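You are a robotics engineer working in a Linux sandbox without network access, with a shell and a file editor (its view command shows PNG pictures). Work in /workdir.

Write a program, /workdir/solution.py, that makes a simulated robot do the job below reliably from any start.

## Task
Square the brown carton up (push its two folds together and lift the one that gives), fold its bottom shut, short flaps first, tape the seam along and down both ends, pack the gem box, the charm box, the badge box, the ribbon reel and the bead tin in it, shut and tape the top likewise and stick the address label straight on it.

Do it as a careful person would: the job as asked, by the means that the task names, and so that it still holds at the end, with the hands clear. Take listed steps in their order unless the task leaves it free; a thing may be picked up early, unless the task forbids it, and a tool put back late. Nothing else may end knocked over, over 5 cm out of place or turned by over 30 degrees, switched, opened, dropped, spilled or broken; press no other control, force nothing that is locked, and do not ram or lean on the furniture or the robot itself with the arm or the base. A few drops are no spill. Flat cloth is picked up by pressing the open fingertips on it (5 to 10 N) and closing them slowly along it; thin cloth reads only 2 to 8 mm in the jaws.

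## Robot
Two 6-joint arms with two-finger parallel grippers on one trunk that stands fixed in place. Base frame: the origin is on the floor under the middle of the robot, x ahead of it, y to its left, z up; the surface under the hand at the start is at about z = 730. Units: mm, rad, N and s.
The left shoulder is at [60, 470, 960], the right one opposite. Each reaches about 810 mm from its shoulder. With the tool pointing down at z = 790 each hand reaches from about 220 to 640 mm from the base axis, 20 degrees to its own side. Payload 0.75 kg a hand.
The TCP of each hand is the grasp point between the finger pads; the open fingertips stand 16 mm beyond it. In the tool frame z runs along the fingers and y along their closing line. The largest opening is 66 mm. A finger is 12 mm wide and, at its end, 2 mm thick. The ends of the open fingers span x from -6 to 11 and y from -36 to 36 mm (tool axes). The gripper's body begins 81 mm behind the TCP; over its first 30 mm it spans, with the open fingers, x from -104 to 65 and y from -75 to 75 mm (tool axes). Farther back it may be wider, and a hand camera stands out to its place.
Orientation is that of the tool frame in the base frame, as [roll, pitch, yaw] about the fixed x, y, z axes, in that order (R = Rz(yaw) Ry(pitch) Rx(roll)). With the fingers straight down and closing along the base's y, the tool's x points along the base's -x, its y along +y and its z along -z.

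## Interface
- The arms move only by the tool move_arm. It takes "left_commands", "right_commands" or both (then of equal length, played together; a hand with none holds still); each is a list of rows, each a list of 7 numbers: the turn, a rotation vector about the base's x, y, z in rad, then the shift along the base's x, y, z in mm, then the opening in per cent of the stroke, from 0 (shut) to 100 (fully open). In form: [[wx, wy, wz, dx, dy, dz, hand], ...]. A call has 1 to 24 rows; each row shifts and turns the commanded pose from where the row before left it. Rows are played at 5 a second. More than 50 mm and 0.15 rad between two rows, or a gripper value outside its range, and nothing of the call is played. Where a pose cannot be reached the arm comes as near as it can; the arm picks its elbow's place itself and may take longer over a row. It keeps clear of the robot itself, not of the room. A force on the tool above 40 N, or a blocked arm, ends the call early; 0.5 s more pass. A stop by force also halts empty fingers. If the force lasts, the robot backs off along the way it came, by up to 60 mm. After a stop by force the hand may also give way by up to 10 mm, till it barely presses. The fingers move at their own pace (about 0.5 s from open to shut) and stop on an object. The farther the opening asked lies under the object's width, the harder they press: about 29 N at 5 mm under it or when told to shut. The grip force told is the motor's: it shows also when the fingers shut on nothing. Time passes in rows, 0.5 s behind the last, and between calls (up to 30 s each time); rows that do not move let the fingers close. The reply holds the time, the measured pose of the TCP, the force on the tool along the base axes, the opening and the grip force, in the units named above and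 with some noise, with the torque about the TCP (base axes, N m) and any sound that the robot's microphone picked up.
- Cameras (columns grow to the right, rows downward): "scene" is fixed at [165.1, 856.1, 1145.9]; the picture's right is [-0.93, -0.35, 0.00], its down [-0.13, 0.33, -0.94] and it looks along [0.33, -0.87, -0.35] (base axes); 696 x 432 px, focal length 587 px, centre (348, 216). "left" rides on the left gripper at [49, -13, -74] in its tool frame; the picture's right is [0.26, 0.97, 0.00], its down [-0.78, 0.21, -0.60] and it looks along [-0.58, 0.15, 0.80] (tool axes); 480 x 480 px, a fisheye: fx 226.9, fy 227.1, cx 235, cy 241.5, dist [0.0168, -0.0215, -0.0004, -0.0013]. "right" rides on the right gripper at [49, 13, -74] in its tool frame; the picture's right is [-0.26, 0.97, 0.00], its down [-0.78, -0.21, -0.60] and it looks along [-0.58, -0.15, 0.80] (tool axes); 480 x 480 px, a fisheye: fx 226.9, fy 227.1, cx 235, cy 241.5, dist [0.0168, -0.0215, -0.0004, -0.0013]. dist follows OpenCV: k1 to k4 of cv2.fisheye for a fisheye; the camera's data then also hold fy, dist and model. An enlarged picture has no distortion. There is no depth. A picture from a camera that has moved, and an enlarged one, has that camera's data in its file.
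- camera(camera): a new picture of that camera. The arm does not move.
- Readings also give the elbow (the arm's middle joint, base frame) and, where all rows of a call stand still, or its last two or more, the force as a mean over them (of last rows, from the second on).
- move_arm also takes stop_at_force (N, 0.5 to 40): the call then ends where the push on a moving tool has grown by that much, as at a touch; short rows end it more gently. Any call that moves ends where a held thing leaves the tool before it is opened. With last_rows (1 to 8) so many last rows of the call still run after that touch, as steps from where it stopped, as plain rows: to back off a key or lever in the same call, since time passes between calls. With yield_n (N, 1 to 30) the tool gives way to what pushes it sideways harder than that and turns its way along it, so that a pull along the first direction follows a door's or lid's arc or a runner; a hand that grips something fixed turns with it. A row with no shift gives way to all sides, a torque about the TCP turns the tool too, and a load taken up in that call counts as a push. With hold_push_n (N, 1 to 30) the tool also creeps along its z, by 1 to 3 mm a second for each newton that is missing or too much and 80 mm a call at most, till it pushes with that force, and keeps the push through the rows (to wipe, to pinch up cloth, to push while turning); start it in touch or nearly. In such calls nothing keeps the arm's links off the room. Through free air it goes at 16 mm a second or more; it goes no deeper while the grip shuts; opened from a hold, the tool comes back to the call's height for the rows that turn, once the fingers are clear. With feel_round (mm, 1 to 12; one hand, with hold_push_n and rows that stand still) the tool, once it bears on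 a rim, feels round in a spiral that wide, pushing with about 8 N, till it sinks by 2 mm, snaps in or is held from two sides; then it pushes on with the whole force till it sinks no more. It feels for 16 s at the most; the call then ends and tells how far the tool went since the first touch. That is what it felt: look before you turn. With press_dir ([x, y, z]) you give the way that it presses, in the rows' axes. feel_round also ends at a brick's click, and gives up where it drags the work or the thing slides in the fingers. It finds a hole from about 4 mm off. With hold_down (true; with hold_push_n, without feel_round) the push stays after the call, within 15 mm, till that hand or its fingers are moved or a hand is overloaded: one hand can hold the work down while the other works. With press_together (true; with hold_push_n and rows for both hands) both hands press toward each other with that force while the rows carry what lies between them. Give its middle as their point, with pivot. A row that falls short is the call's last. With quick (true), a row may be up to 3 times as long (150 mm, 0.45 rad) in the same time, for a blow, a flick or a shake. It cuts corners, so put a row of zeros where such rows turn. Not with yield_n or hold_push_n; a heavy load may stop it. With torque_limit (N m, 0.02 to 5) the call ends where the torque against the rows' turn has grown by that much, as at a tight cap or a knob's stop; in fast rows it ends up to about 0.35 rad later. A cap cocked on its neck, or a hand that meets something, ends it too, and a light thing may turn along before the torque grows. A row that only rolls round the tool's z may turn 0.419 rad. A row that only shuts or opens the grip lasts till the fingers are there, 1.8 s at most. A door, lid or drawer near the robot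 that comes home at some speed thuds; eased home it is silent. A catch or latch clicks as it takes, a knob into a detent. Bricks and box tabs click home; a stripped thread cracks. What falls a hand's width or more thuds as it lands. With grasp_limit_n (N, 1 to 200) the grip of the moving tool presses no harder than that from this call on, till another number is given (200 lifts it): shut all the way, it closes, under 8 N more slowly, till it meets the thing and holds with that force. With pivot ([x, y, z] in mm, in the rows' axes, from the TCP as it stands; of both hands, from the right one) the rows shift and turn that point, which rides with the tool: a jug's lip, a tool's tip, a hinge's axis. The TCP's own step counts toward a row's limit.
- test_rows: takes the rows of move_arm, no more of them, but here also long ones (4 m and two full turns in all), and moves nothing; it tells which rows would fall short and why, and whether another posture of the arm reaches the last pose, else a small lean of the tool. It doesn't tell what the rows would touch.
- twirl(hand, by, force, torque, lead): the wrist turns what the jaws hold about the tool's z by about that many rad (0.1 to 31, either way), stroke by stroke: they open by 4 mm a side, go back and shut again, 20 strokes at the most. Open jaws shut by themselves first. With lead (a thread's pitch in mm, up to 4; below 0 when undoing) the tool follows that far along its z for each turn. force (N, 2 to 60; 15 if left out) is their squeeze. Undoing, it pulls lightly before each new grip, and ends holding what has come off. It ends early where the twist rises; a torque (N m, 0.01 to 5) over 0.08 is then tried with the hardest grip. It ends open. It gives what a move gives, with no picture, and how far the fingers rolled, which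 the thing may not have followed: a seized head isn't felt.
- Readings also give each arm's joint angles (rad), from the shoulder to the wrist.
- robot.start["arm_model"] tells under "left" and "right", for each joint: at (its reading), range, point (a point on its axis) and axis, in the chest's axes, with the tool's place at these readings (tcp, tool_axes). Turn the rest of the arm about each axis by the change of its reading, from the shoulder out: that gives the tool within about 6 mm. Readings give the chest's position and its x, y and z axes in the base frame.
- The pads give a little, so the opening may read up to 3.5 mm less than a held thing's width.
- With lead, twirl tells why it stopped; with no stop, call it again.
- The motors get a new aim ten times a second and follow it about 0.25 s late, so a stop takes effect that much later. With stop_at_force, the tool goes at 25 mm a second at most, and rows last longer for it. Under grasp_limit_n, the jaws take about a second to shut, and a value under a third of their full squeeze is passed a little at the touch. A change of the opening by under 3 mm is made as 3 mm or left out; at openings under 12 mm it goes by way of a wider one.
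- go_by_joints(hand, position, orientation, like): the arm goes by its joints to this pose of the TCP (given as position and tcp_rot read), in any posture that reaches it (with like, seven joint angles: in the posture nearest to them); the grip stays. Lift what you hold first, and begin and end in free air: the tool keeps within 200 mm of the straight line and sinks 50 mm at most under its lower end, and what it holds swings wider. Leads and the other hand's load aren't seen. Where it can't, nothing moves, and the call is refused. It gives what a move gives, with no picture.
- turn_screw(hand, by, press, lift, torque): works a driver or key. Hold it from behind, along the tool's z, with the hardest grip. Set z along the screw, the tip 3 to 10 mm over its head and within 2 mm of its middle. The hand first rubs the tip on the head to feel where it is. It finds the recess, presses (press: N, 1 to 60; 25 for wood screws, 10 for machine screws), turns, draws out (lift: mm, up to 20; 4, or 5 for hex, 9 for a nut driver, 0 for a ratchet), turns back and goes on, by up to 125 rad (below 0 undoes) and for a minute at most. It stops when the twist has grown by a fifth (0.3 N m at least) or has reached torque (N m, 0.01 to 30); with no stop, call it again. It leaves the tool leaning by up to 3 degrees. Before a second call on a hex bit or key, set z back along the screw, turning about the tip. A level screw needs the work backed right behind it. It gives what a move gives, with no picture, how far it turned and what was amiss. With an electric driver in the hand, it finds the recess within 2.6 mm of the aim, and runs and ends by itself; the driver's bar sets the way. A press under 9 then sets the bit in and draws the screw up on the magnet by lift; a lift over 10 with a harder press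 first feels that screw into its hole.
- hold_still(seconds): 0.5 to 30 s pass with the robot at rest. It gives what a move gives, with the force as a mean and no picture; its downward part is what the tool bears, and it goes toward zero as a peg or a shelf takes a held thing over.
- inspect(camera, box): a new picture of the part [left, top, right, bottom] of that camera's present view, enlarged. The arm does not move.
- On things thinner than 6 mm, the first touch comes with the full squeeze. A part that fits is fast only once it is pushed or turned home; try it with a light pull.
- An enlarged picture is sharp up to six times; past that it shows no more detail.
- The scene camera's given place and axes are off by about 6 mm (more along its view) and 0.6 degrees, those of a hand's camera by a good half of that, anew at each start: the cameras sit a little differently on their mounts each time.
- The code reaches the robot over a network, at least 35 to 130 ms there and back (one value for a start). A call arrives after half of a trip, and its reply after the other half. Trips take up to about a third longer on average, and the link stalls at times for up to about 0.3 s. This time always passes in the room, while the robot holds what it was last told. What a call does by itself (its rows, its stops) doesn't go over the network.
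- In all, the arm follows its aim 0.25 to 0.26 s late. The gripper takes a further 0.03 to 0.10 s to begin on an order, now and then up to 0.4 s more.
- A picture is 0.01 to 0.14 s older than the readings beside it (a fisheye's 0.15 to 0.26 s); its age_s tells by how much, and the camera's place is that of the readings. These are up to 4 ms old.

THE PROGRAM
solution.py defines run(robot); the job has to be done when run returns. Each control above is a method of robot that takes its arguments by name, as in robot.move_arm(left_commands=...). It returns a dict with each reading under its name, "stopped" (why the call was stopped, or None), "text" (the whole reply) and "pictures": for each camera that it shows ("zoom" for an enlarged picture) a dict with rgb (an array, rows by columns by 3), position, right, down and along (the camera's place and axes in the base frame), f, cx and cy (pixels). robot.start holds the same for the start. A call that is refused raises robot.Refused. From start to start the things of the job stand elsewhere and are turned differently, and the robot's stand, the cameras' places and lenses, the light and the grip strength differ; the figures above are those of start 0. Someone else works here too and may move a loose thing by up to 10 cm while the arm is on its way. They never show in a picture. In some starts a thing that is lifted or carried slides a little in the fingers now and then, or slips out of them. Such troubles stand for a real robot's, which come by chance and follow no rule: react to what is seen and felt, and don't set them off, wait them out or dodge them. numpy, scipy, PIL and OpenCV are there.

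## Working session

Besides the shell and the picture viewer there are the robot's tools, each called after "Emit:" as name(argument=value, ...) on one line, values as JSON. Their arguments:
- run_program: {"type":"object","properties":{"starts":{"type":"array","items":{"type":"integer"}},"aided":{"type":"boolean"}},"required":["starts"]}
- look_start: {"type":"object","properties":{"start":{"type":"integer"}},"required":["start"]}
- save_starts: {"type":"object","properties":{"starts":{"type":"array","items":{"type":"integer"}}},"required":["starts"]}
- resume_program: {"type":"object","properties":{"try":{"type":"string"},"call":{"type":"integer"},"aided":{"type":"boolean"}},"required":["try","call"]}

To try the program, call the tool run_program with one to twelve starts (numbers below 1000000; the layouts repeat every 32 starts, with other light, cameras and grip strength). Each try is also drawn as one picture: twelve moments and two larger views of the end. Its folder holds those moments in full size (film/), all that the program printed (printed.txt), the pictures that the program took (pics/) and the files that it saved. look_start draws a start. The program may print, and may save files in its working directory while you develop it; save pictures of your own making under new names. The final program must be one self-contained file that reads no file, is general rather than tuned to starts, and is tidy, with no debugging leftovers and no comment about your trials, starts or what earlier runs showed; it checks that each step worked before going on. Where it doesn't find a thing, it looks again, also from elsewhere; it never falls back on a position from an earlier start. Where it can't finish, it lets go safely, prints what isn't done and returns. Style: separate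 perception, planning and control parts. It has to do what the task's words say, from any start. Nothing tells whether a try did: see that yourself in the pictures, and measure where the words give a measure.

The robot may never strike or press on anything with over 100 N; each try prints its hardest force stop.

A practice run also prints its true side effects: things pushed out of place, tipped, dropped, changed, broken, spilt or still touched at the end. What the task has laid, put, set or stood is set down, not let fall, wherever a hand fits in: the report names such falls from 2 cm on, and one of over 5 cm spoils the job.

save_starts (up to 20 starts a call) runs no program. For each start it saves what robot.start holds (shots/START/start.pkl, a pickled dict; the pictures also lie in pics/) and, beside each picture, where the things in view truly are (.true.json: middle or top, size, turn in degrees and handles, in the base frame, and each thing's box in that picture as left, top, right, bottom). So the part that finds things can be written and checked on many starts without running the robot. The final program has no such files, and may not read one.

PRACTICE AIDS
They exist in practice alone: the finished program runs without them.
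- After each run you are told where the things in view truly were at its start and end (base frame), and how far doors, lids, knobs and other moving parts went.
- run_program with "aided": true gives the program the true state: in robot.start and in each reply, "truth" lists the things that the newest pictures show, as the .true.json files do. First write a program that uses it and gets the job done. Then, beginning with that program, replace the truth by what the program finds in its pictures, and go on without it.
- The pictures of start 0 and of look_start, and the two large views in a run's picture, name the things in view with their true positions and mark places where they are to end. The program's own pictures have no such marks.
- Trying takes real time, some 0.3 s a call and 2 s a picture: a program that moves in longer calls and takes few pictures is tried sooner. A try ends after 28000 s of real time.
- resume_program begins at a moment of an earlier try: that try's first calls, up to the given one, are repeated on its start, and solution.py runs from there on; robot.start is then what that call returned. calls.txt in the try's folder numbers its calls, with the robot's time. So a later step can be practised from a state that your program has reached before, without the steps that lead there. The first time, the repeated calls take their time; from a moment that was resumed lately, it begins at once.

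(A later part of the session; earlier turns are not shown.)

```bash
cd /workdir; cat src/k_ctl.py src/m_crew.py
```

```text
# ---------------------------------------------------------------- control
STIFFNESS = vec(60, 300, 250, 40, 50, 10)
FRICTION_PLAY = vec(4, 12, 6, 2.5, 2.5, 4.5) * 1e-3


def floats(*parts):
    return [float(x) for part in parts for x in np.ravel(part)]


class Arm:
    """One arm: how its readings err, where it is to be, and what it was last told (exactly so if `in_step`)."""
    idle, holds, in_step = True, None, False

    def __init__(self, side, rig):
        self.side, self.rig = side, rig
        self.offsets, self.camera, self.white = np.zeros(6), None, None
        self.grip = 100.0
        self.load, self.weight = np.zeros((0, 3)), 0.0
        self.bias = np.zeros(6)
        self.assume(self.read)

    @property
    def read(self):
        r = self.rig.reply
        return pose(Rotation.from_euler('xyz', r[self.side + '_tcp_rot']).as_matrix(), r[self.side + '_position'])

    @property
    def q(self):
        told = np.delete(self.rig.reply[self.side + '_joint angles'], 2)
        q = joints_for(self.side, self.read, told)
        return told if q is None or np.abs(q - told).max() > 0.03 else q

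    @property
    def at(self):
        """Where the tool truly is."""
        return chain(self.side, self.q + self.offsets)[0]

    @property
    def goal(self):
        return chain(self.side, self.aim + self.offsets)[0]

    @property
    def lag(self):
        return self.at[:3, 3] - self.goal[:3, 3]

    @property
    def width(self):
        return self.rig.reply[self.side + '_width']

    @property
    def busy(self):
        return self.holds is not None or self.push.any()

    @property
    def points(self):
        """Points on the hand and on what it holds, in the tool's axes."""
        return np.vstack([hand_points(self.width), self.load])

    def place(self, view):
        """Put a view of this arm's camera where that camera truly was."""
        view.tool, view.on_tool, view.white = chain(self.side, view.q + self.offsets)[0], self.camera, self.white
        view.T = view.tool @ self.camera

    def assume(self, commanded):
        """Start anew from the measured posture, with this as the pose last commanded."""
        self.aim = self.q
        self.commanded = commanded
        sent = joints_for(self.side, commanded, self.aim)
        self.sent = self.aim if sent is None else sent
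        self.way, self.push = np.zeros(6), np.zeros(3)

    def give(self, q, force):
        """How far the soft joints must be told ahead to bear the arm's weight and to push with a force."""
        T, pts, axes = chain(self.side, q)
        torque = np.einsum('ij,ij->i', axes, np.cross((T[:3, 3] - pts) / 1000, force + self.weight * UP))
        out = np.cross(axes[1], UP) / 1000
        hand = pts[3] + 0.3 * (T[:3, 3] - pts[3])
        return torque / STIFFNESS - vec(0, 0.04 * (hand - pts[1]) @ out, 0.03 * (hand - pts[2]) @ out, 0, 0, 0)

    def order(self, q, force):
        """The joint angles to command so that the readings come to q."""
        self.way = np.clip(self.way + (q - self.aim) / 0.002, -1, 1)
        self.aim, self.push = q, force
        return q + self.bias + self.way * FRICTION_PLAY + self.give(q, force)


class Rig:
    """Moves the arms in true poses and takes pictures."""

    def __init__(self, robot):
        self.robot, self.reply = robot, robot.start
        self.arm = {s: Arm(s, self) for s in SIDE}
        self.heard = []

    def _keep(self, reply):
        self.reply = reply
        self.heard += [line for line in reply['text'].split('\n') if line.startswith('heard')]

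    def _play(self, orders):
        """Command lists of joint angles."""
        poses = {s: [self.arm[s].commanded] for s in orders}
        for row in zip(*orders.values()):
            ends = {s: chain(s, q)[0] for s, q in zip(orders, row)}
            n = max(1, *(math.ceil(max(d / 49, a / 0.145)) for d, a in (gap(poses[s][-1], ends[s]) for s in orders)))
            for s in orders:
                poses[s] += [blend(poses[s][-1], ends[s], (i + 1) / n) for i in range(n)]
        for first in range(0, len(next(iter(poses.values()))) - 1, 24):
            part = {s: p[first:first + 25] for s, p in poses.items()}
            rows = {s + '_commands': [floats(rotvec(B[:3, :3] @ A[:3, :3].T), B[:3, 3] - A[:3, 3], self.arm[s].grip)
                                      for A, B in zip(p, p[1:])] for s, p in part.items()}
            self._keep(self.robot.move_arm(**rows))
            text = self.reply['text']
            short = [max(float(d), 100 * float(a)) for d, a in re.findall(r'short by ([\d.]+) mm and ([\d.]+) rad', text)]
            if self.reply['stopped'] or ('out of reach' in text and max(short, default=99) > 6):
                self._broke_off(part)
                raise Slipped('the grip was lost') if 'left the tool' in text else Stuck('a move ended early')
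            for s in orders:
                self.arm[s].commanded = part[s][-1]
                self.arm[s].in_step &= not short
        for s in orders:
            self.arm[s].sent = orders[s][-1]

    def _broke_off(self, part):
        for s, arm in self.arm.items():
            arm.in_step = False
            if 'measured one' in self.reply['text']:
                arm.assume(arm.read)
            elif s in part:
                passed = between(part[s][:1] + part[s], 2.0, 0.01)
                arm.assume(min(passed, key=lambda T: np.dot(gap(T, arm.read), (1, 30))))

    def move(self, left=None, right=None, grip=None, push=None, step=35.0, turn=0.11):
        """Lead the tools along straight lines through poses; at the end they push with the forces given."""
        paths = {s: p if isinstance(p, list) else [p] for s, p in zip(SIDE, (left, right)) if p is not None}
        dense = {s: [self.arm[s].goal] for s in paths}
        for ends in zip(*paths.values()):
            starts = [p[-1] for p in dense.values()]
            n = max(1, *(math.ceil(max(d / step, a / turn)) for d, a in map(gap, starts, ends)))
            for s, A, B in zip(paths, starts, ends):
                dense[s] += [blend(A, B, (i + 1) / n) for i in range(n)]
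        postures_ = {}
        for s in paths:
            arm = self.arm[s]
            postures_[s], least = follow(s, dense[s][1:], arm.aim + arm.offsets)
            if least < -0.15:
                raise Stuck('the %s hand cannot reach its place' % s)
        orders = {}
        for s, qs in postures_.items():
            arm = self.arm[s]
            forces = np.linspace(arm.push, np.array((push or {}).get(s, (0, 0, 0)), float), len(qs) + 1)[1:]
            orders[s] = [arm.order(q - arm.offsets, f) for q, f in zip(qs, forces)]
        for s, opening in (grip or {}).items():
            self.arm[s].grip = 100 * min(opening / STROKE, 1.0)
        self._play(orders)

    def settle(self, *sides, within=1.0):
        """Make up for what the tools still lack of their goals, in free air."""
        for _ in range(3):
            orders = {}
            for s in sides:
                arm = self.arm[s]
                d, a = gap(arm.at, arm.goal)
                if d > within or a > 0.012 * within:
                    lack = arm.aim - arm.q
                    arm.bias = arm.sent - arm.q - arm.way * FRICTION_PLAY - arm.give(arm.aim, arm.push)
                    arm.way = np.where(np.abs(lack) > 0.001, np.sign(lack), arm.way)
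                    orders[s] = [arm.order(arm.aim, arm.push)] * 2
            if not orders:
                return
            self._play(orders)

    def fingers(self, **openings):
        for s, opening in openings.items():
            self.arm[s].grip = 100 * min(opening / STROKE, 1.0)
        self._play({s: [self.arm[s].sent] * 3 for s in openings})

    def wait(self, seconds):
        self._keep(self.robot.hold_still(seconds=seconds))

    def jump(self, side, q):
        """Go to a posture close by with the robot's own joint move, which can pass a straight wrist."""
        arm = self.arm[side]
        sent = q + arm.give(q, np.zeros(3))
        T = chain(side, sent)[0]
        self._keep(self.robot.go_by_joints(
            hand=side, position=floats(T[:3, 3]), like=floats(np.insert(sent, 2, 0)),
            orientation=floats(Rotation.from_matrix(T[:3, :3]).as_euler('xyz'))))
        arm.assume(T)
        arm.aim, arm.sent, arm.in_step = q, sent, True

    def swing(self, side, stops, pace=1.0):
        """Turn the joints evenly from one true posture to the next."""
        arm, orders = self.arm[side], []
        arm.bias = np.zeros(6)
        if not arm.in_step:
            with contextlib.suppress(self.robot.Refused):
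                self.jump(side, arm.aim)

        def leg(b):
            a = arm.aim
            fine = [chain(side, q)[0] for q in np.linspace(a, b, 11)]
            n = max(np.abs(b - a).max() / 0.2, *(10 * max(d / 44, w / 0.135) for d, w in map(gap, fine, fine[1:])))
            return [arm.order(q, np.zeros(3)) for q in np.linspace(a, b, math.ceil(n / pace + 1e-6) + 1)[1:]]

        for q in stops:
            q = q - arm.offsets
            if q[4] * arm.aim[4] < 0:
                before, after = (arm.aim + q) / 2, (arm.aim + q) / 2
                before[4], after[4] = 0.3 * np.sign(arm.aim[4]), 0.3 * np.sign(q[4])
                self._play({side: orders + leg(before)})
                self.jump(side, after)
                orders = []
            orders += leg(q)
        self._play({side: orders})
        if np.abs(arm.q - arm.aim).max() > 0.8:
            arm.assume(arm.commanded)
            raise Stuck('the %s arm took another posture' % side)

    def look(self, side):
        arm = self.arm[side]
        self.wait(0.5)
        view = View(self.robot.camera(camera=side)['pictures'][side])
        view.side, view.q, view.opening, view.on_tool = side, arm.q, arm.width, inv(arm.read) @ view.T
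        if arm.camera is not None:
            arm.place(view)
        return view


# ---------------------------------------------------------------- control: getting about and looking
# where the camera stands, what it looks at, and its roll: for the left hand, and mirrored for the right
SURVEY = (((380, 370, 1080), (470, 360), 0), ((500, 330, 1060), (590, 330), 0), ((440, 120, 1010), (400, 0), -45),
          ((380, 90, 1080), (450, 30), 0), ((540, 70, 950), (650, -50), 75), ((220, 0, 1090), (600, 150), 45),
          ((270, 100, 1070), (750, 200), 105), ((240, 180, 1030), (600, -100), 15), ((230, 470, 1120), (450, 100), -45),
          ((530, 460, 950), (500, -50), 45), ((270, 490, 990), (550, 150), 30), ((230, 450, 1050), (550, 150), 90))
CARTON_OUTLOOKS = (('left', 340, 50, 20), ('right', 340, 50, -20))


class Crew(Rig):
    """The two arms among the things on the table."""

    def __init__(self, robot):
        super().__init__(robot)
        self.world = World()

    def obstacles(self, side, *without):
        held, mate = [arm.holds for arm in self.arm.values()], self.arm[other(side)]
        carried = [s.moved(mate.at @ mate.held) for s in mate.holds.own_solids()] if mate.holds else []
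        return self.world.solids(*held, *without) + [self.world.top, forearm(mate.side, mate.q + mate.offsets), *hand_solids(mate.at), *carried]

    def go(self, side, q, *without):
        arm = self.arm[side]
        self.swing(side, route(side, arm.aim + arm.offsets, q, self.obstacles(side, *without), arm.points))

    def fly(self, side, *path):
        """Bring a hand to the beginning of a path, in a posture from which it can follow the rest."""
        arm = self.arm[side]
        q, least = best_posture(side, path, arm.aim + arm.offsets)
        if q is None:
            raise Stuck('the %s hand cannot reach its place' % side)
        mate = self.arm[other(side)]
        if mate.idle and clearance(swept(path, arm.points), hand_solids(mate.at)) < 30:
            self.rest(mate.side)
        self.go(side, q)
        arm.idle = False

    def rest(self, side):
        arm = self.arm[side]
        if np.abs(arm.aim + arm.offsets - REST)[:3].max() > 0.05:
            self.go(side, np.r_[REST[:3], arm.aim[3], 0.5 * np.sign(arm.aim[4]), arm.aim[5]])
        arm.idle = True

    def look(self, side):
        view = super().look(side)
        if self.arm[side].camera is not None:
            view.screens = [self.world.aisle] + hand_solids(self.arm[other(side)].at)
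        return view

    def look_at(self, side, target, distance, rise, turn=0.0):
        arm = self.arm[side]
        arm.grip = arm.grip if arm.holds else 100.0
        self.fly(side, outlook(side, target, distance, rise, turn, self.obstacles(side), arm.points))
        arm.idle = True
        return self.look(side)

    def survey(self):
        """Look the table over, learn from that how the arms and cameras truly stand, and find everything."""
        self.wait(1.0)
        self.go('left', REST)
        views = []
        for side in ('right', 'left'):
            mirror = vec(1, SIDE[side], 1)
            for eye, target, roll in SURVEY:
                self.go(side, joints_for(side, aimed(side, eye * mirror, (*target, 750) * mirror, roll * SIDE[side]), REST))
                views.append(self.look(side))
            self.go(side, REST)
        found, marks, rays = calibrate(views)
        if rays < 500:
            raise Stuck('the cameras see too little to be calibrated')
        for side, arm in self.arm.items():
            arm.offsets, arm.camera = found[side]
            arm.white = table_white([v for v in views if v.side == side])
        for v in views:
            self.arm[v.side].place(v)
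        world = self.world
        world.table, world.edge, world.board = TABLE, table_edge(views), board_solid(marks)
        missing = [thing for thing in world.loose if not sighted(thing, views, world)]
        for thing in missing:
            self.seek(thing)
        world.table = np.median([thing.x[3] for thing in world.loose])
        for thing in world.loose:
            thing.x[3] = (thing.x[3] + world.table) / 2

    def seek(self, thing):
        """Look for a thing all over the table, with the hands that are free."""
        views = []
        places = [(self.world.edge + x, y) for y in range(-480, 481, 160) for x in (110, 290)]
        last = (450, 0) if thing.x is None else thing.x[:2]
        for place in sorted(places, key=lambda p: np.linalg.norm(np.subtract(p, last))):
            side = 'left' if place[1] >= 0 else 'right'
            if not self.arm[side].busy:
                views.append(self.look_at(side, vec(*place, TABLE), 330, 65))
                if sighted(thing, views[-4:], self.world):
                    return
        raise Stuck('the %s is nowhere to be seen' % thing.name)

    def find(self, thing, *outlooks):
        """Look at a thing from some outlooks (hand, distance, rise, turn) till it is seen where it was expected."""
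        for _ in range(4):
            thing.x[3], expected = self.world.table, thing.centre
            views = [self.look_at(side, expected, *outlook_) for side, *outlook_ in outlooks]
            if not sighted(thing, views, self.world):
                self.seek(thing)
            elif np.linalg.norm(thing.centre - expected) < 0.25 * thing.size:
                thing.doubts, thing.sure = (), True
                return views
        raise Stuck('the %s cannot be made out' % thing.name)

    def find_carton(self):
        """The carton, looked at anew unless nothing has happened to it since the last time."""
        carton = self.world.carton
        if not carton.sure:
            self.find(carton, *CARTON_OUTLOOKS)
        return carton

    def update(self, thing, *views):
        """Make sure that a thing is still about where it was; tells how far it has moved."""
        expected = thing.centre
        if not sighted(thing, views, self.world, False):
            raise Stuck('the %s is not where it was' % thing.name)
        return np.linalg.norm(thing.centre - expected)

    def hold(self, side, thing, held, taken_at, weight=0.0):
        """Take note that a hand holds a thing, and of the pose in which it can put it back."""
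        arm = self.arm[side]
        arm.holds, arm.held, arm.taken_at, arm.weight = thing, held, taken_at, weight
        arm.load = apply(held, points_of(thing.own_solids()))

    def let_go(self, side, T=None):
        arm = self.arm[side]
        if T is not None:
            arm.holds.put(T)
        arm.holds, arm.load, arm.weight = None, np.zeros((0, 3)), 0.0

    def in_hand(self, side, thing, held):
        """See how a thing sits in a hand."""
        if self.arm[side].width < 10:
            raise Stuck('the %s has slipped out' % thing.name)
        return seen_in_hand(thing, super().look(side), held)

    def put_back(self, side):
        arm = self.arm[side]
        place = arm.taken_at
        self.fly(side, above(place, 120), place)
        self.move(**{side: above(place, 2)}, step=15)
        self.fingers(**{side: STROKE})
        self.let_go(side)
        self.move(**{side: [drawn_back(above(place, 2), 20), above(drawn_back(place, 20), 80)]}, step=15)

    def back_off(self, sides):
        """Take some hands off the work, with what they hold put back."""
        self.world.carton.sure = False
        for side in sides:
            arm = self.arm[side]
            if arm.holds is self.world.label:
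                return
            if arm.holds and arm.width < 10:
                self.let_go(side)
            if not arm.holds:
                with contextlib.suppress(Stuck):
                    self.fingers(**{side: min(arm.width + 15, STROKE)})
        for side in sides:
            arm = self.arm[side]
            if not arm.idle:
                for way_out in (above(drawn_back(arm.goal, 40), 70), above(arm.goal, 40), drawn_back(arm.goal, 60)):
                    with contextlib.suppress(Stuck):
                        self.move(**{side: way_out}, step=15)
                        break
        for side in sorted(sides, key=lambda s: self.arm[s].busy):
            with contextlib.suppress(Stuck, self.robot.Refused):
                if self.arm[side].holds:
                    self.put_back(side)
                self.rest(side)

    def height(self, side, T):
        """How much higher the fingertips are than in the pose T."""
        tips = np.vstack(finger_points(self.arm[side].width))
        return apply(self.arm[side].at, tips)[:, 2].min() - apply(T, tips)[:, 2].min()

    def touch(self, side, T):
        """Set the fingertips down on what lies under the pose T; tells how much higher than there it is."""
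        self.move(**{side: above(T, 12)})
        self.move(**{side: above(T, 9)})
        self.settle(side)
        self.move(**{side: above(T, -3)}, step=3)
        return self.height(side, T)
```

```bash
cd /workdir; cat src/b_shapes.py; cat dev/harness.py
```

```text
# ---------------------------------------------------------------- shapes
class Solid:
    """A convex prism: an outline in the x-y plane of the pose T, between two heights."""

    def __init__(self, T, outline, low, high):
        self.T, self.outline, self.low, self.high = T, np.asarray(outline, float), low, high

    def moved(self, T):
        return Solid(T @ self.T, self.outline, self.low, self.high)

    def planes(self):
        side = np.roll(self.outline, -1, 0) - self.outline
        n = np.column_stack([side[:, 1], -side[:, 0], np.zeros(len(side))])
        n /= np.linalg.norm(n, axis=1, keepdims=True)
        return np.vstack([n, UP, -UP]), np.r_[(n[:, :2] * self.outline).sum(1), self.high, -self.low]

    def edges(self, step):
        """Points along the edges, and the edges' directions, in the solid's own axes."""
        low, high = (np.column_stack([self.outline, np.full(len(self.outline), z)]) for z in (self.low, self.high))
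        a, b = np.vstack([low, high, low]), np.vstack([np.roll(low, -1, 0), np.roll(high, -1, 0), high])
        length = np.linalg.norm(b - a, axis=1)
        count = np.where(length < 4.0, 0, np.ceil(length / step)).astype(int)
        k = np.repeat(np.arange(len(a)), count)
        t = (np.arange(len(k)) - (np.cumsum(count) - count)[k] + 0.5) / count[k]
        return a[k] + t[:, None] * (b - a)[k], (b - a)[k] / length[k, None]

    def points(self, step=20.0):
        """The corners, and points along the edges."""
        corners = [(x, y, z) for x, y in self.outline for z in (self.low, self.high)]
        return apply(self.T, np.vstack([corners, self.edges(step)[0]]))

    def distance(self, pts):
        """How far points lie outside (a little too small off the corners); below 0 inside."""
        n, d = self.planes()
        return (apply(inv(self.T), pts) @ n.T - d).max(-1)

    def entry(self, eye, rays):
        """How far along each ray the solid is met; infinite where it is missed."""
        n, d = self.planes()
        speed = rays @ self.T[:3, :3] @ n.T
        t = (d - n @ apply(inv(self.T), eye)) / np.where(np.abs(speed) < 1e-9, 1e-9, speed)
        near, far = np.where(speed < -1e-9, t, 0).max(-1), np.where(speed >= -1e-9, t, np.inf).min(-1)
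        return np.where(near < far, near, np.inf)


def block(x, y, z, T=np.eye(4)):
    (x0, x1), (y0, y1) = sorted(x), sorted(y)
    return Solid(T, [(x0, y0), (x1, y0), (x1, y1), (x0, y1)], min(z), max(z))


def drum(radius, z, T=np.eye(4)):
    a = np.linspace(0, 2 * math.pi, 25)[:-1]
    return Solid(T, 1.006 * radius * np.column_stack([np.cos(a), np.sin(a)]), min(z), max(z))


def points_of(solids, step=20.0):
    return np.vstack([s.points(step) for s in solids])


def bounds(solids, T):
    pts = apply(inv(T), points_of(solids))
    return block(*zip(pts.min(0), pts.max(0)), T)


def on_table(x, y, yaw, z=TABLE):
    return pose(rz(yaw), (x, y, z))


def yaw_of(T):
    return heading(T[:3, 0])


STROKE = 66.0
TIP = vec(1.5, 0, 16)
HAND_BODY = points_of([block((-21, 17), (-76, 76), (-97, -73)), block((-116, -65), (-26, 26), (-137, -95)),
                       block((17, 63), (-28, 28), (-92, -70)), block((-40, 35), (-36, 36), (-215, -97))], 13)
ROBOT_BODY = block((-300, 192), (-700, 700), (0, 845))


def finger_points(opening):
    """Points on each of the two fingers, in the tool's axes."""
    cuts = ((16, (-4, 7), (0, 2)), (0, (-10, 10), (1, 9)), (-16, (-16, 14), (3, 16)), (-32, (-22, 20), (4, 23)),
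            (-48, (-28, 26), (5, 26)), (-62, (-25, 22), (5, 30)))
    return [np.array([(x, s * (opening / 2 + y), z) for z, xs, ys in cuts for x in xs for y in ys]) for s in (1, -1)]


def hand_points(opening=STROKE):
    return np.vstack([*finger_points(opening), HAND_BODY])


BOARD = 3.5
LONG, SHORT = 110.0, 75.0
LONG_HINGE, SHORT_HINGE, LONG_FLAP, SHORT_FLAP = 46.0, 42.0, 75.0, 71.0
OPEN, SHUT = (0.0, 0.0, 0.0, 0.0), (90.0, 90.0, 90.0, 90.0)
TOP, ON_FLAPS, ON_BOTTOM, FLOOR = LONG_HINGE + BOARD, LONG_HINGE + LONG_FLAP, 47.0, -39.5


def carton_solids(K, wall, upper=OPEN, lower=OPEN):
    """Walls and flaps. K is the middle, with x along the seam and z out of an opening; `wall` is the angle between
    the walls. The flaps' bends come in the order: end at +x, end at -x, side at +y, side at -y."""
    slant = vec(cs(wall), sn(wall), 0)
    sides = ((vec(LONG, 0, 0), wall - 180), (vec(-LONG, 0, 0), wall), (SHORT * slant, 0), (-SHORT * slant, 180))
    sizes = 2 * ((SHORT, SHORT_HINGE, SHORT_FLAP),) + 2 * ((LONG, LONG_HINGE, LONG_FLAP),)
    solids, face = [], (-BOARD / 2, BOARD / 2)
    for (middle, yaw), (half, hinge, length), *bends in zip(sides, sizes, upper, lower):
        P = K @ pose(rz(yaw), middle) @ shift(0, BOARD / 2, 0)
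        solids.append(block((-half - 1, half + 1), face, (-hinge, hinge), P))
        for end, bend in zip((1, -1), bends):
            solids.append(block((2.5 - half, half - 2.5), face, (0, end * length), P @ pose(rx(end * bend), (0, 0, end * hinge))))
    return solids


def lying(C, wall):
    """The middle of the carton that lies with its front wall at C (x toward its top end)."""
    return C @ pose(np.column_stack([(0, -1, 0), UP, (-1, 0, 0)]), (0, -SHORT * cs(wall), BOARD + SHORT * sn(wall)))


class Thing:
    """Something that is known by its outline. Its first four figures x are its place, its yaw and the table's height;
    `parts` gives its solids by colour for any such figures. `doubts` are other figures that it may have by now."""
    x, doubts, sure = None, (), False
    turns = np.arange(-45, 46, 7.5)
    hub, size, share = vec(0, 0, 0), 100, 0.45

    @property
    def T(self):
        return on_table(*self.x[:4])

    @property
    def centre(self):
        return self.centre_at(self.x)

    def centre_at(self, x):
        """The middle of its colour."""
        return apply(on_table(*x[:4]), self.hub)

    def variants(self):
        return [np.zeros(4) if self.x is None else self.x, *self.doubts]

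    def spread(self, x):
        """How far each figure may be off."""
        return (10, 10, 10, 3)

    def put(self, T):
        self.x = np.r_[T[:2, 3], yaw_of(T), T[2, 3], self.x[4:]]

    def expect(self, x, *doubts):
        """Take it to have new figures, unless the next look shows the old ones or some others."""
        self.x, self.doubts, self.sure = x, [self.x, *doubts], False


class Item(Thing):
    """A thing to pack: a box (x along its length) or a drum with a coloured disc on top."""
    share = 0.55

    def __init__(self, name, colour, width, height, length=None, disc=None):
        self.name, self.colour, self.width, self.height = name, colour, width, height
        self.length, self.disc = length or width, disc
        self.hub, self.size = vec(0, 0, height), width
        self.turns = [0.0] if disc else np.arange(0, 180, 15.0)

    def body(self, T):
        if self.disc:
            return drum(self.width / 2, (0, self.height), T)
        return block((-self.length / 2, self.length / 2), (-self.width / 2, self.width / 2), (0, self.height), T)

    def parts_at(self, T):
        return {self.colour: [drum(self.disc, (self.height - 0.2, self.height), T) if self.disc else self.body(T)]}

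    def parts(self, x):
        return self.parts_at(on_table(*x))

    def own_solids(self):
        return [self.body(np.eye(4))]

    def solids(self):
        return [self.body(self.T)]


class Gun(Thing):
    """The tape gun. Its axes lie in its middle, with x toward its head and z along the axis of its roll."""
    name, colour, hub, share = 'tape gun', 'orange', vec(35.5, 9.5, 53), 0.6
    home = None
    MIDDLE, ROLL, ROLLER = shift(0, 0, 29), shift(35.5, 9.5, 0), vec(141.5, -50.5, 0)
    BODY = [drum(56, (-29, 29), ROLL), block((-154, 0), (-29, -6), (-15, 15)), block((70, 154), (-63, -5), (-29, 29))]

    def parts_at(self, G):
        return {'red': [drum(37.5, (23.8, 24), G @ self.ROLL), block((-153, -23), (-27, -8), (-12, 12), G)]}

    def parts(self, x):
        return self.parts_at(on_table(*x) @ self.MIDDLE)

    def own_solids(self):
        return self.BODY

    def solids(self):
        return [s.moved(self.T @ self.MIDDLE) for s in self.BODY]


class Label(Thing):
    """The address label on its feeder, with x along its length. It is held at the place HELD of that axis."""
    name, colour, hub, size, share = 'address label', 'white', vec(0, 0, 75), 90, 0.55
    HALF, HELD = vec(57, 38), -40.0
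    half, laid = 1, False

    def parts_at(self, L):
        return {'white': [block(*np.outer(self.HALF, (-1, 1)), (-0.2, 0), L)]}

    def parts(self, x):
        return self.parts_at(on_table(*x) @ shift(self.hub))

    def drooping(self, L, droop):
        """Its free part, bent down by so many degrees in all."""
        piece, T, solids = (self.HALF[0] - self.HELD) / 3, L @ shift(self.HELD, 0, 0), []
        for share in (0.5, 0.35, 0.15):
            T = T @ pose(ry(share * droop))
            solids.append(block((0, piece), self.HALF[1] * vec(-1, 1), (-0.2, 0), T))
            T = T @ shift(piece, 0, 0)
        return solids

    def own_solids(self):
        return self.drooping(np.eye(4), 20)

    def solids(self):
        return [block((-33, 86), (-60, 60), (0, 75), self.T)]


class Carton(Thing):
    """Its further figures are the angle between its walls, the bends of the four flaps that are to be shut next, and
    the height of its middle when it stands. While it lies that height is 0, and its place is that of its front wall."""
    name, colour, size = 'carton', 'brown', 240
    pinch = 18.0

    @property
    def wall(self):
        return self.x[4]

    @property
    def bends(self):
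        return self.x[5:9]

    @property
    def rise(self):
        return round(self.x[9])

    @property
    def K(self):
        return self.middle(self.x)

    def middle(self, x):
        C = on_table(*x[:4])
        return C @ shift(0, 0, round(x[9])) if round(x[9]) else lying(C, x[4])

    def centre_at(self, x):
        return self.middle(x)[:3, 3]

    def variants(self):
        return [vec(0, 0, 0, 0, 2, *OPEN, 0) if self.x is None else self.x, *self.doubts]

    def spread(self, x):
        return (20, 20, 10, 1, *(0.3 if x[4] < 5 else 6,) * 5, 0.01)

    def standing(self, K, rise, bends):
        """Its figures with its middle at K."""
        return vec(*K[:2, 3], yaw_of(K), K[2, 3] - rise, 90, *bends, rise)

    def bent(self, short, far, near):
        """Its figures with the upper flaps at other bends."""
        return np.r_[self.x[:5], short, short, near, far, self.x[9]]

    def parts(self, x):
        K, rise = self.middle(x), round(x[9])
        shade = [block((-106, 106), (-71, 71), (-rise, 1 - rise), K)] if rise else []
        return {'brown': carton_solids(K, x[4], x[5:9], SHUT if rise == ON_BOTTOM else OPEN) + shade}

    def solids(self):
        return [bounds(self.parts(self.x)['brown'], self.K)]


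class World:
    """What is known of the table and the things on it."""

    def __init__(self):
        self.carton, self.gun, self.label = Carton(), Gun(), Label()
        self.items = [Item('gem box', 'purple', 50, 28, length=100), Item('charm box', 'pink', 50, 30, length=60),
                      Item('badge box', 'teal', 45, 25, length=75), Item('ribbon reel', 'red', 52, 28, disc=21),
                      Item('bead tin', 'yellow', 54, 26, disc=22.5)]
        self.loose = [self.carton, self.gun, self.label, *self.items]
        self.packed = []
        self.table, self.edge = TABLE + 80, 200.0
        self.board = block((0, 400), (-500, 500), (-100, 500), pose(ry(27), (600, 0, TABLE)))

    @property
    def top(self):
        return block((self.edge, 1200), (-900, 900), (0, self.table))

    @property
    def aisle(self):
        """Where the floor shows in front of the table."""
        return block((-900, self.edge + 10), (-2000, 2000), (self.table - 1, self.table))

    def solids(self, *without):
        """All that stands on or by the table, but for some things."""
        things = [t for t in self.loose if t.x is not None and t not in without]
        return [ROBOT_BODY, self.board] + [s for t in things for s in t.solids()]


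# ================================================================ DEVELOPMENT ONLY
import pickle as _pk, sys as _sys, glob as _glob, traceback as _tb, os as _os, time as _time
np.set_printoptions(precision=1, suppress=True, linewidth=200, legacy='1.25')
_NAMES = {'carton': 'brown carton', 'tape gun': 'red tape gun'}
_print = print
_lf = open('log.txt', 'w')
def _fmt(a): return [round(float(x), 2) if isinstance(x, float) else x for x in a]
def log(*a): _print('[%d]' % _G['log'].n, *_fmt(a), file=_lf, flush=True)
def print(*a, **k): _print(*_fmt(a), **k); log(*a)
note = print
def _trace(e): return '[%d] ' % _G['log'].n + ' '.join('%s:%d' % (f.name, f.lineno) for f in _tb.extract_tb(e.__traceback__)[1:] if f.name not in ('_play', 'g'))
_STEPNAMES = 'survey square stand tape turn pack tape2 label'.split()
class _Log:
    def __init__(self, robot):
        self._r = robot; self.Refused = robot.Refused; self.start = robot.start; self.n = 0; self.truth = {}; self.fresh = {}; self.last = robot.start
        self._f = open('log.pkl', 'wb'); self._put('start', {}, robot.start)
    def _put(self, name, kw, r):
        d = {k: v for k, v in r.items() if k != 'pictures'}
        d['pictures'] = {c: {k: v for k, v in p.items() if k != 'rgb'} for c, p in r.get('pictures', {}).items()}
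        _pk.dump((self.n, name, kw, d), self._f); self._f.flush()
        if r.get('pictures'):
            self.fresh = {t['name']: t for t in r.get('truth', [])}; self.truth.update(self.fresh)
    def __getattr__(self, name):
        f = getattr(self._r, name)
        def g(**kw):
            r = f(**kw); self.n += 1; self._put(name, kw, r)
            if r['stopped'] or 'out of reach' in r['text']: print('   [%d] STOP' % self.n, (r['stopped'] or [l for l in r['text'].split('\n') if 'reach' in l][0]).split('; the commanded')[0][:130], _where())
            for l in r['text'].split('\n'):
                if l.startswith('heard'): (log if set(l[7:].replace(',', ' ').split()) <= {'rip', 'snap'} else print)('   [%d]' % self.n, l, _where()[-30:])
            return r
        return g
def _where(): return '<' + ' '.join('%s:%d' % (f.name, f.lineno) for f in _tb.extract_stack() if f.name in _JOBFUNS and f.name != 'persist')[-70:] + '>'
_JOBFUNS = {n for n, f in list(globals().items()) if callable(f) and hasattr(f, '__code__') and f.__code__.co_varnames[:1] == ('crew',)} | {'go', 'touch', 'settle'}
_G = {}
def _flaps(T): return ' '.join('%s=%.0f' % (''.join(w[0] for w in n.split()[2:]).upper(), t['now']) for n, t in sorted(T.items()) if 'now' in t and n.startswith('brown'))
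_sighted = sighted
def sighted(thing, views, world, anywhere=True):
    ok = _sighted(thing, views, world, anywhere); log = _G['log']; T = log.truth
    if len(views) > 20 and ok: return ok
    if not ok: globals()['log']('NOT SEEN', thing.name); return ok
    t = T.get(_NAMES.get(thing.name, thing.name)); m = thing.match; extra = ''
    if t and thing.name == 'carton':
        c = thing.parts(thing.x)['brown']; extra = 'err %s %.1f | %s' % (min((s.T[:3, 3] - t['centre'] for s in c[::3]), key=np.linalg.norm), wrap(thing.x[2] - t['yaw'], 90), _flaps(T))
    elif t: extra = 'err %s %.1f' % (thing.x[:2] - t['centre'][:2], wrap(thing.x[2] - t['yaw'], 90))
    globals()['log'](thing.name, np.round(thing.x).astype(int), '%.2f' % m.share, extra)
    return ok
_look = Rig.look
def _lookkeep(self, side):
    v = _look(self, side); _G.setdefault('views', []).append((_G['log'].n, v)); return v
Rig.look = _lookkeep
def _zoom(p, half=150):
    v = View(_G['log'].start['pictures']['scene'] if 'scene' in _G['log'].start.get('pictures', {}) else _G['log'].camera(camera='scene')['pictures']['scene']); c = v.project(p); r = half * v.f[0] / np.linalg.norm(v.eye - p)
    return _G['log'].inspect(camera='scene', box=[int(max(0, c[0] - r)), int(max(0, c[1] - r)), int(min(696, c[0] + r)), int(min(432, c[1] + r))])
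def _tr(tag=''):
    log = _G['log']; log.camera(camera='scene'); c = log.fresh.get('brown carton', {}); globals()['log'](tag, c.get('centre'), c.get('yaw'), c.get('tilt'), _flaps(log.fresh))
class _Pick(_pk.Pickler):
    def persistent_id(self, o):
        if isinstance(o, _Log): return 'log'
        if isinstance(o, type) and o.__name__ in globals() and globals()[o.__name__] is o and o.__module__ == Crew.__module__: return o.__name__
class _Unpick(_pk.Unpickler):
    def persistent_load(self, n): return _G['log'] if n == 'log' else globals()[n]
def _key(r): return '%.0f_%.0f_%.0f' % (r['left_position'][0] // 1, r['right_position'][1] // 1, r['t'] // 1)
def run(robot):
    log = _G['log'] = _Log(robot); first = 0
    if robot.start['t'] > 5:
        best = None
        for f in _glob.glob('/workdir/runs/*/state_*.key'):
            t, *p = map(float, open(f).read().split()); d = abs(t - robot.start['t']) / 20 + np.abs(np.r_[robot.start['left_position'], robot.start['right_position']] - p).max()
            if best is None or (round(d, 1), -_os.path.getmtime(f)) < best[0]: best = ((round(d, 1), -_os.path.getmtime(f)), f)
        first, log.n, crew = _Unpick(open(best[1][:-4] + '.pkl', 'rb')).load(); crew.reply = robot.start; name = best[1].split('state_')[1][:-4]; first = _STEPNAMES.index({'packspot': 'turn', 'topspot': 'pack'}.get(name, name)) + 1
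        c = crew.world.carton
        if len(c.x) == 9: c.x = np.r_[c.x, c.__dict__.pop('rise', 0) or 0]; crew.world.gun.home = None
        print('resumed', best[1][14:], best[0][0])
    else: crew = Crew(log)
    _G['crew'] = crew; open('src.py', 'w').write(open('solution.py').read()) if _os.path.exists('solution.py') else None
    try:
        for k, (_, *step) in list(enumerate(STEPS))[first:]:
            name = _STEPNAMES[k]; t0 = _time.process_time(); persist(crew, *step); crew.wait(0.5); r = crew.reply; crew.reply = {a: b for a, b in r.items() if a != 'pictures'}
            _Pick(open('state_%s.pkl' % name, 'wb')).dump((k + 1, log.n, crew)); open('state_%s.key' % name, 'w').write(' '.join(map(str, [r['t'], *r['left_position'], *r['right_position']])))
            print('== %s %d (cpu %.0f)' % (name, log.n, _time.process_time() - t0), np.round(crew.world.carton.x[[0, 1, 2, 4]]).astype(int))
            if name == 'survey':
                w = crew.world; print('   table %.1f E %.0f' % (w.table, w.edge), 'gun', w.gun.x[:2], 'label', w.label.x[:3], 'shares', vec(*[t.match.share for t in w.loose]) * 10)
            if name == _STOP: break
    except (Stuck, robot.Refused) as e:
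        print('FAILED', repr(e))
    finally:
        _Pick(open('views.pkl', 'wb')).dump([(n, {k: x for k, x in v.__dict__.items() if k not in ('tints', 'free', 'colours')}) for n, v in _G.get('views', [])])
```

```bash
cd /workdir; ls runs/089_start20; head -5 runs/089_start20/calls.txt; wc -l runs/089_start20/calls.txt; sed -n 150,160p runs/089_start20/calls.txt | cut -c1-150; cat runs/089_start20/state_stand.key; cat dev/ed.py
```

```text
calls.txt
film
film.png
log.pkl
log.txt
pics
printed.txt
solution.py
src.py
state_square.key
state_square.pkl
state_stand.key
state_stand.pkl
state_tape.key
state_tape.pkl
state_turn.key
state_turn.pkl
views.pkl
1 1.6 s hold_still
2 2.3 s go_by_joints
3 3.5 s move_arm
4 4.2 s go_by_joints
5 7.0 s move_arm
337 runs/089_start20/calls.txt
150 255.9 s hold_still
151 256.0 s camera
152 259.9 s move_arm
153 261.0 s hold_still
154 261.0 s camera
155 262.3 s hold_still
156 267.7 s move_arm
157 270.9 s move_arm
158 273.9 s move_arm
159 274.8 s move_arm
160 277.7 s move_arm
262.3 336.9 149.4 1024.0 313.3 -89.5 1068.9def sub(p,a,b,n=1):
    p='/workdir/src/'+p; s=open(p).read(); assert s.count(a)>=1,('missing',a); assert n==0 or s.count(a)==n,('count',s.count(a),a); open(p,'w').write(s.replace(a,b))
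def between(p,a,b,new):
    p='/workdir/src/'+p; s=open(p).read(); i=s.index(a); j=s.index(b,i+1) if b else len(s); open(p,'w').write(s[:i]+new+s[j:])
```

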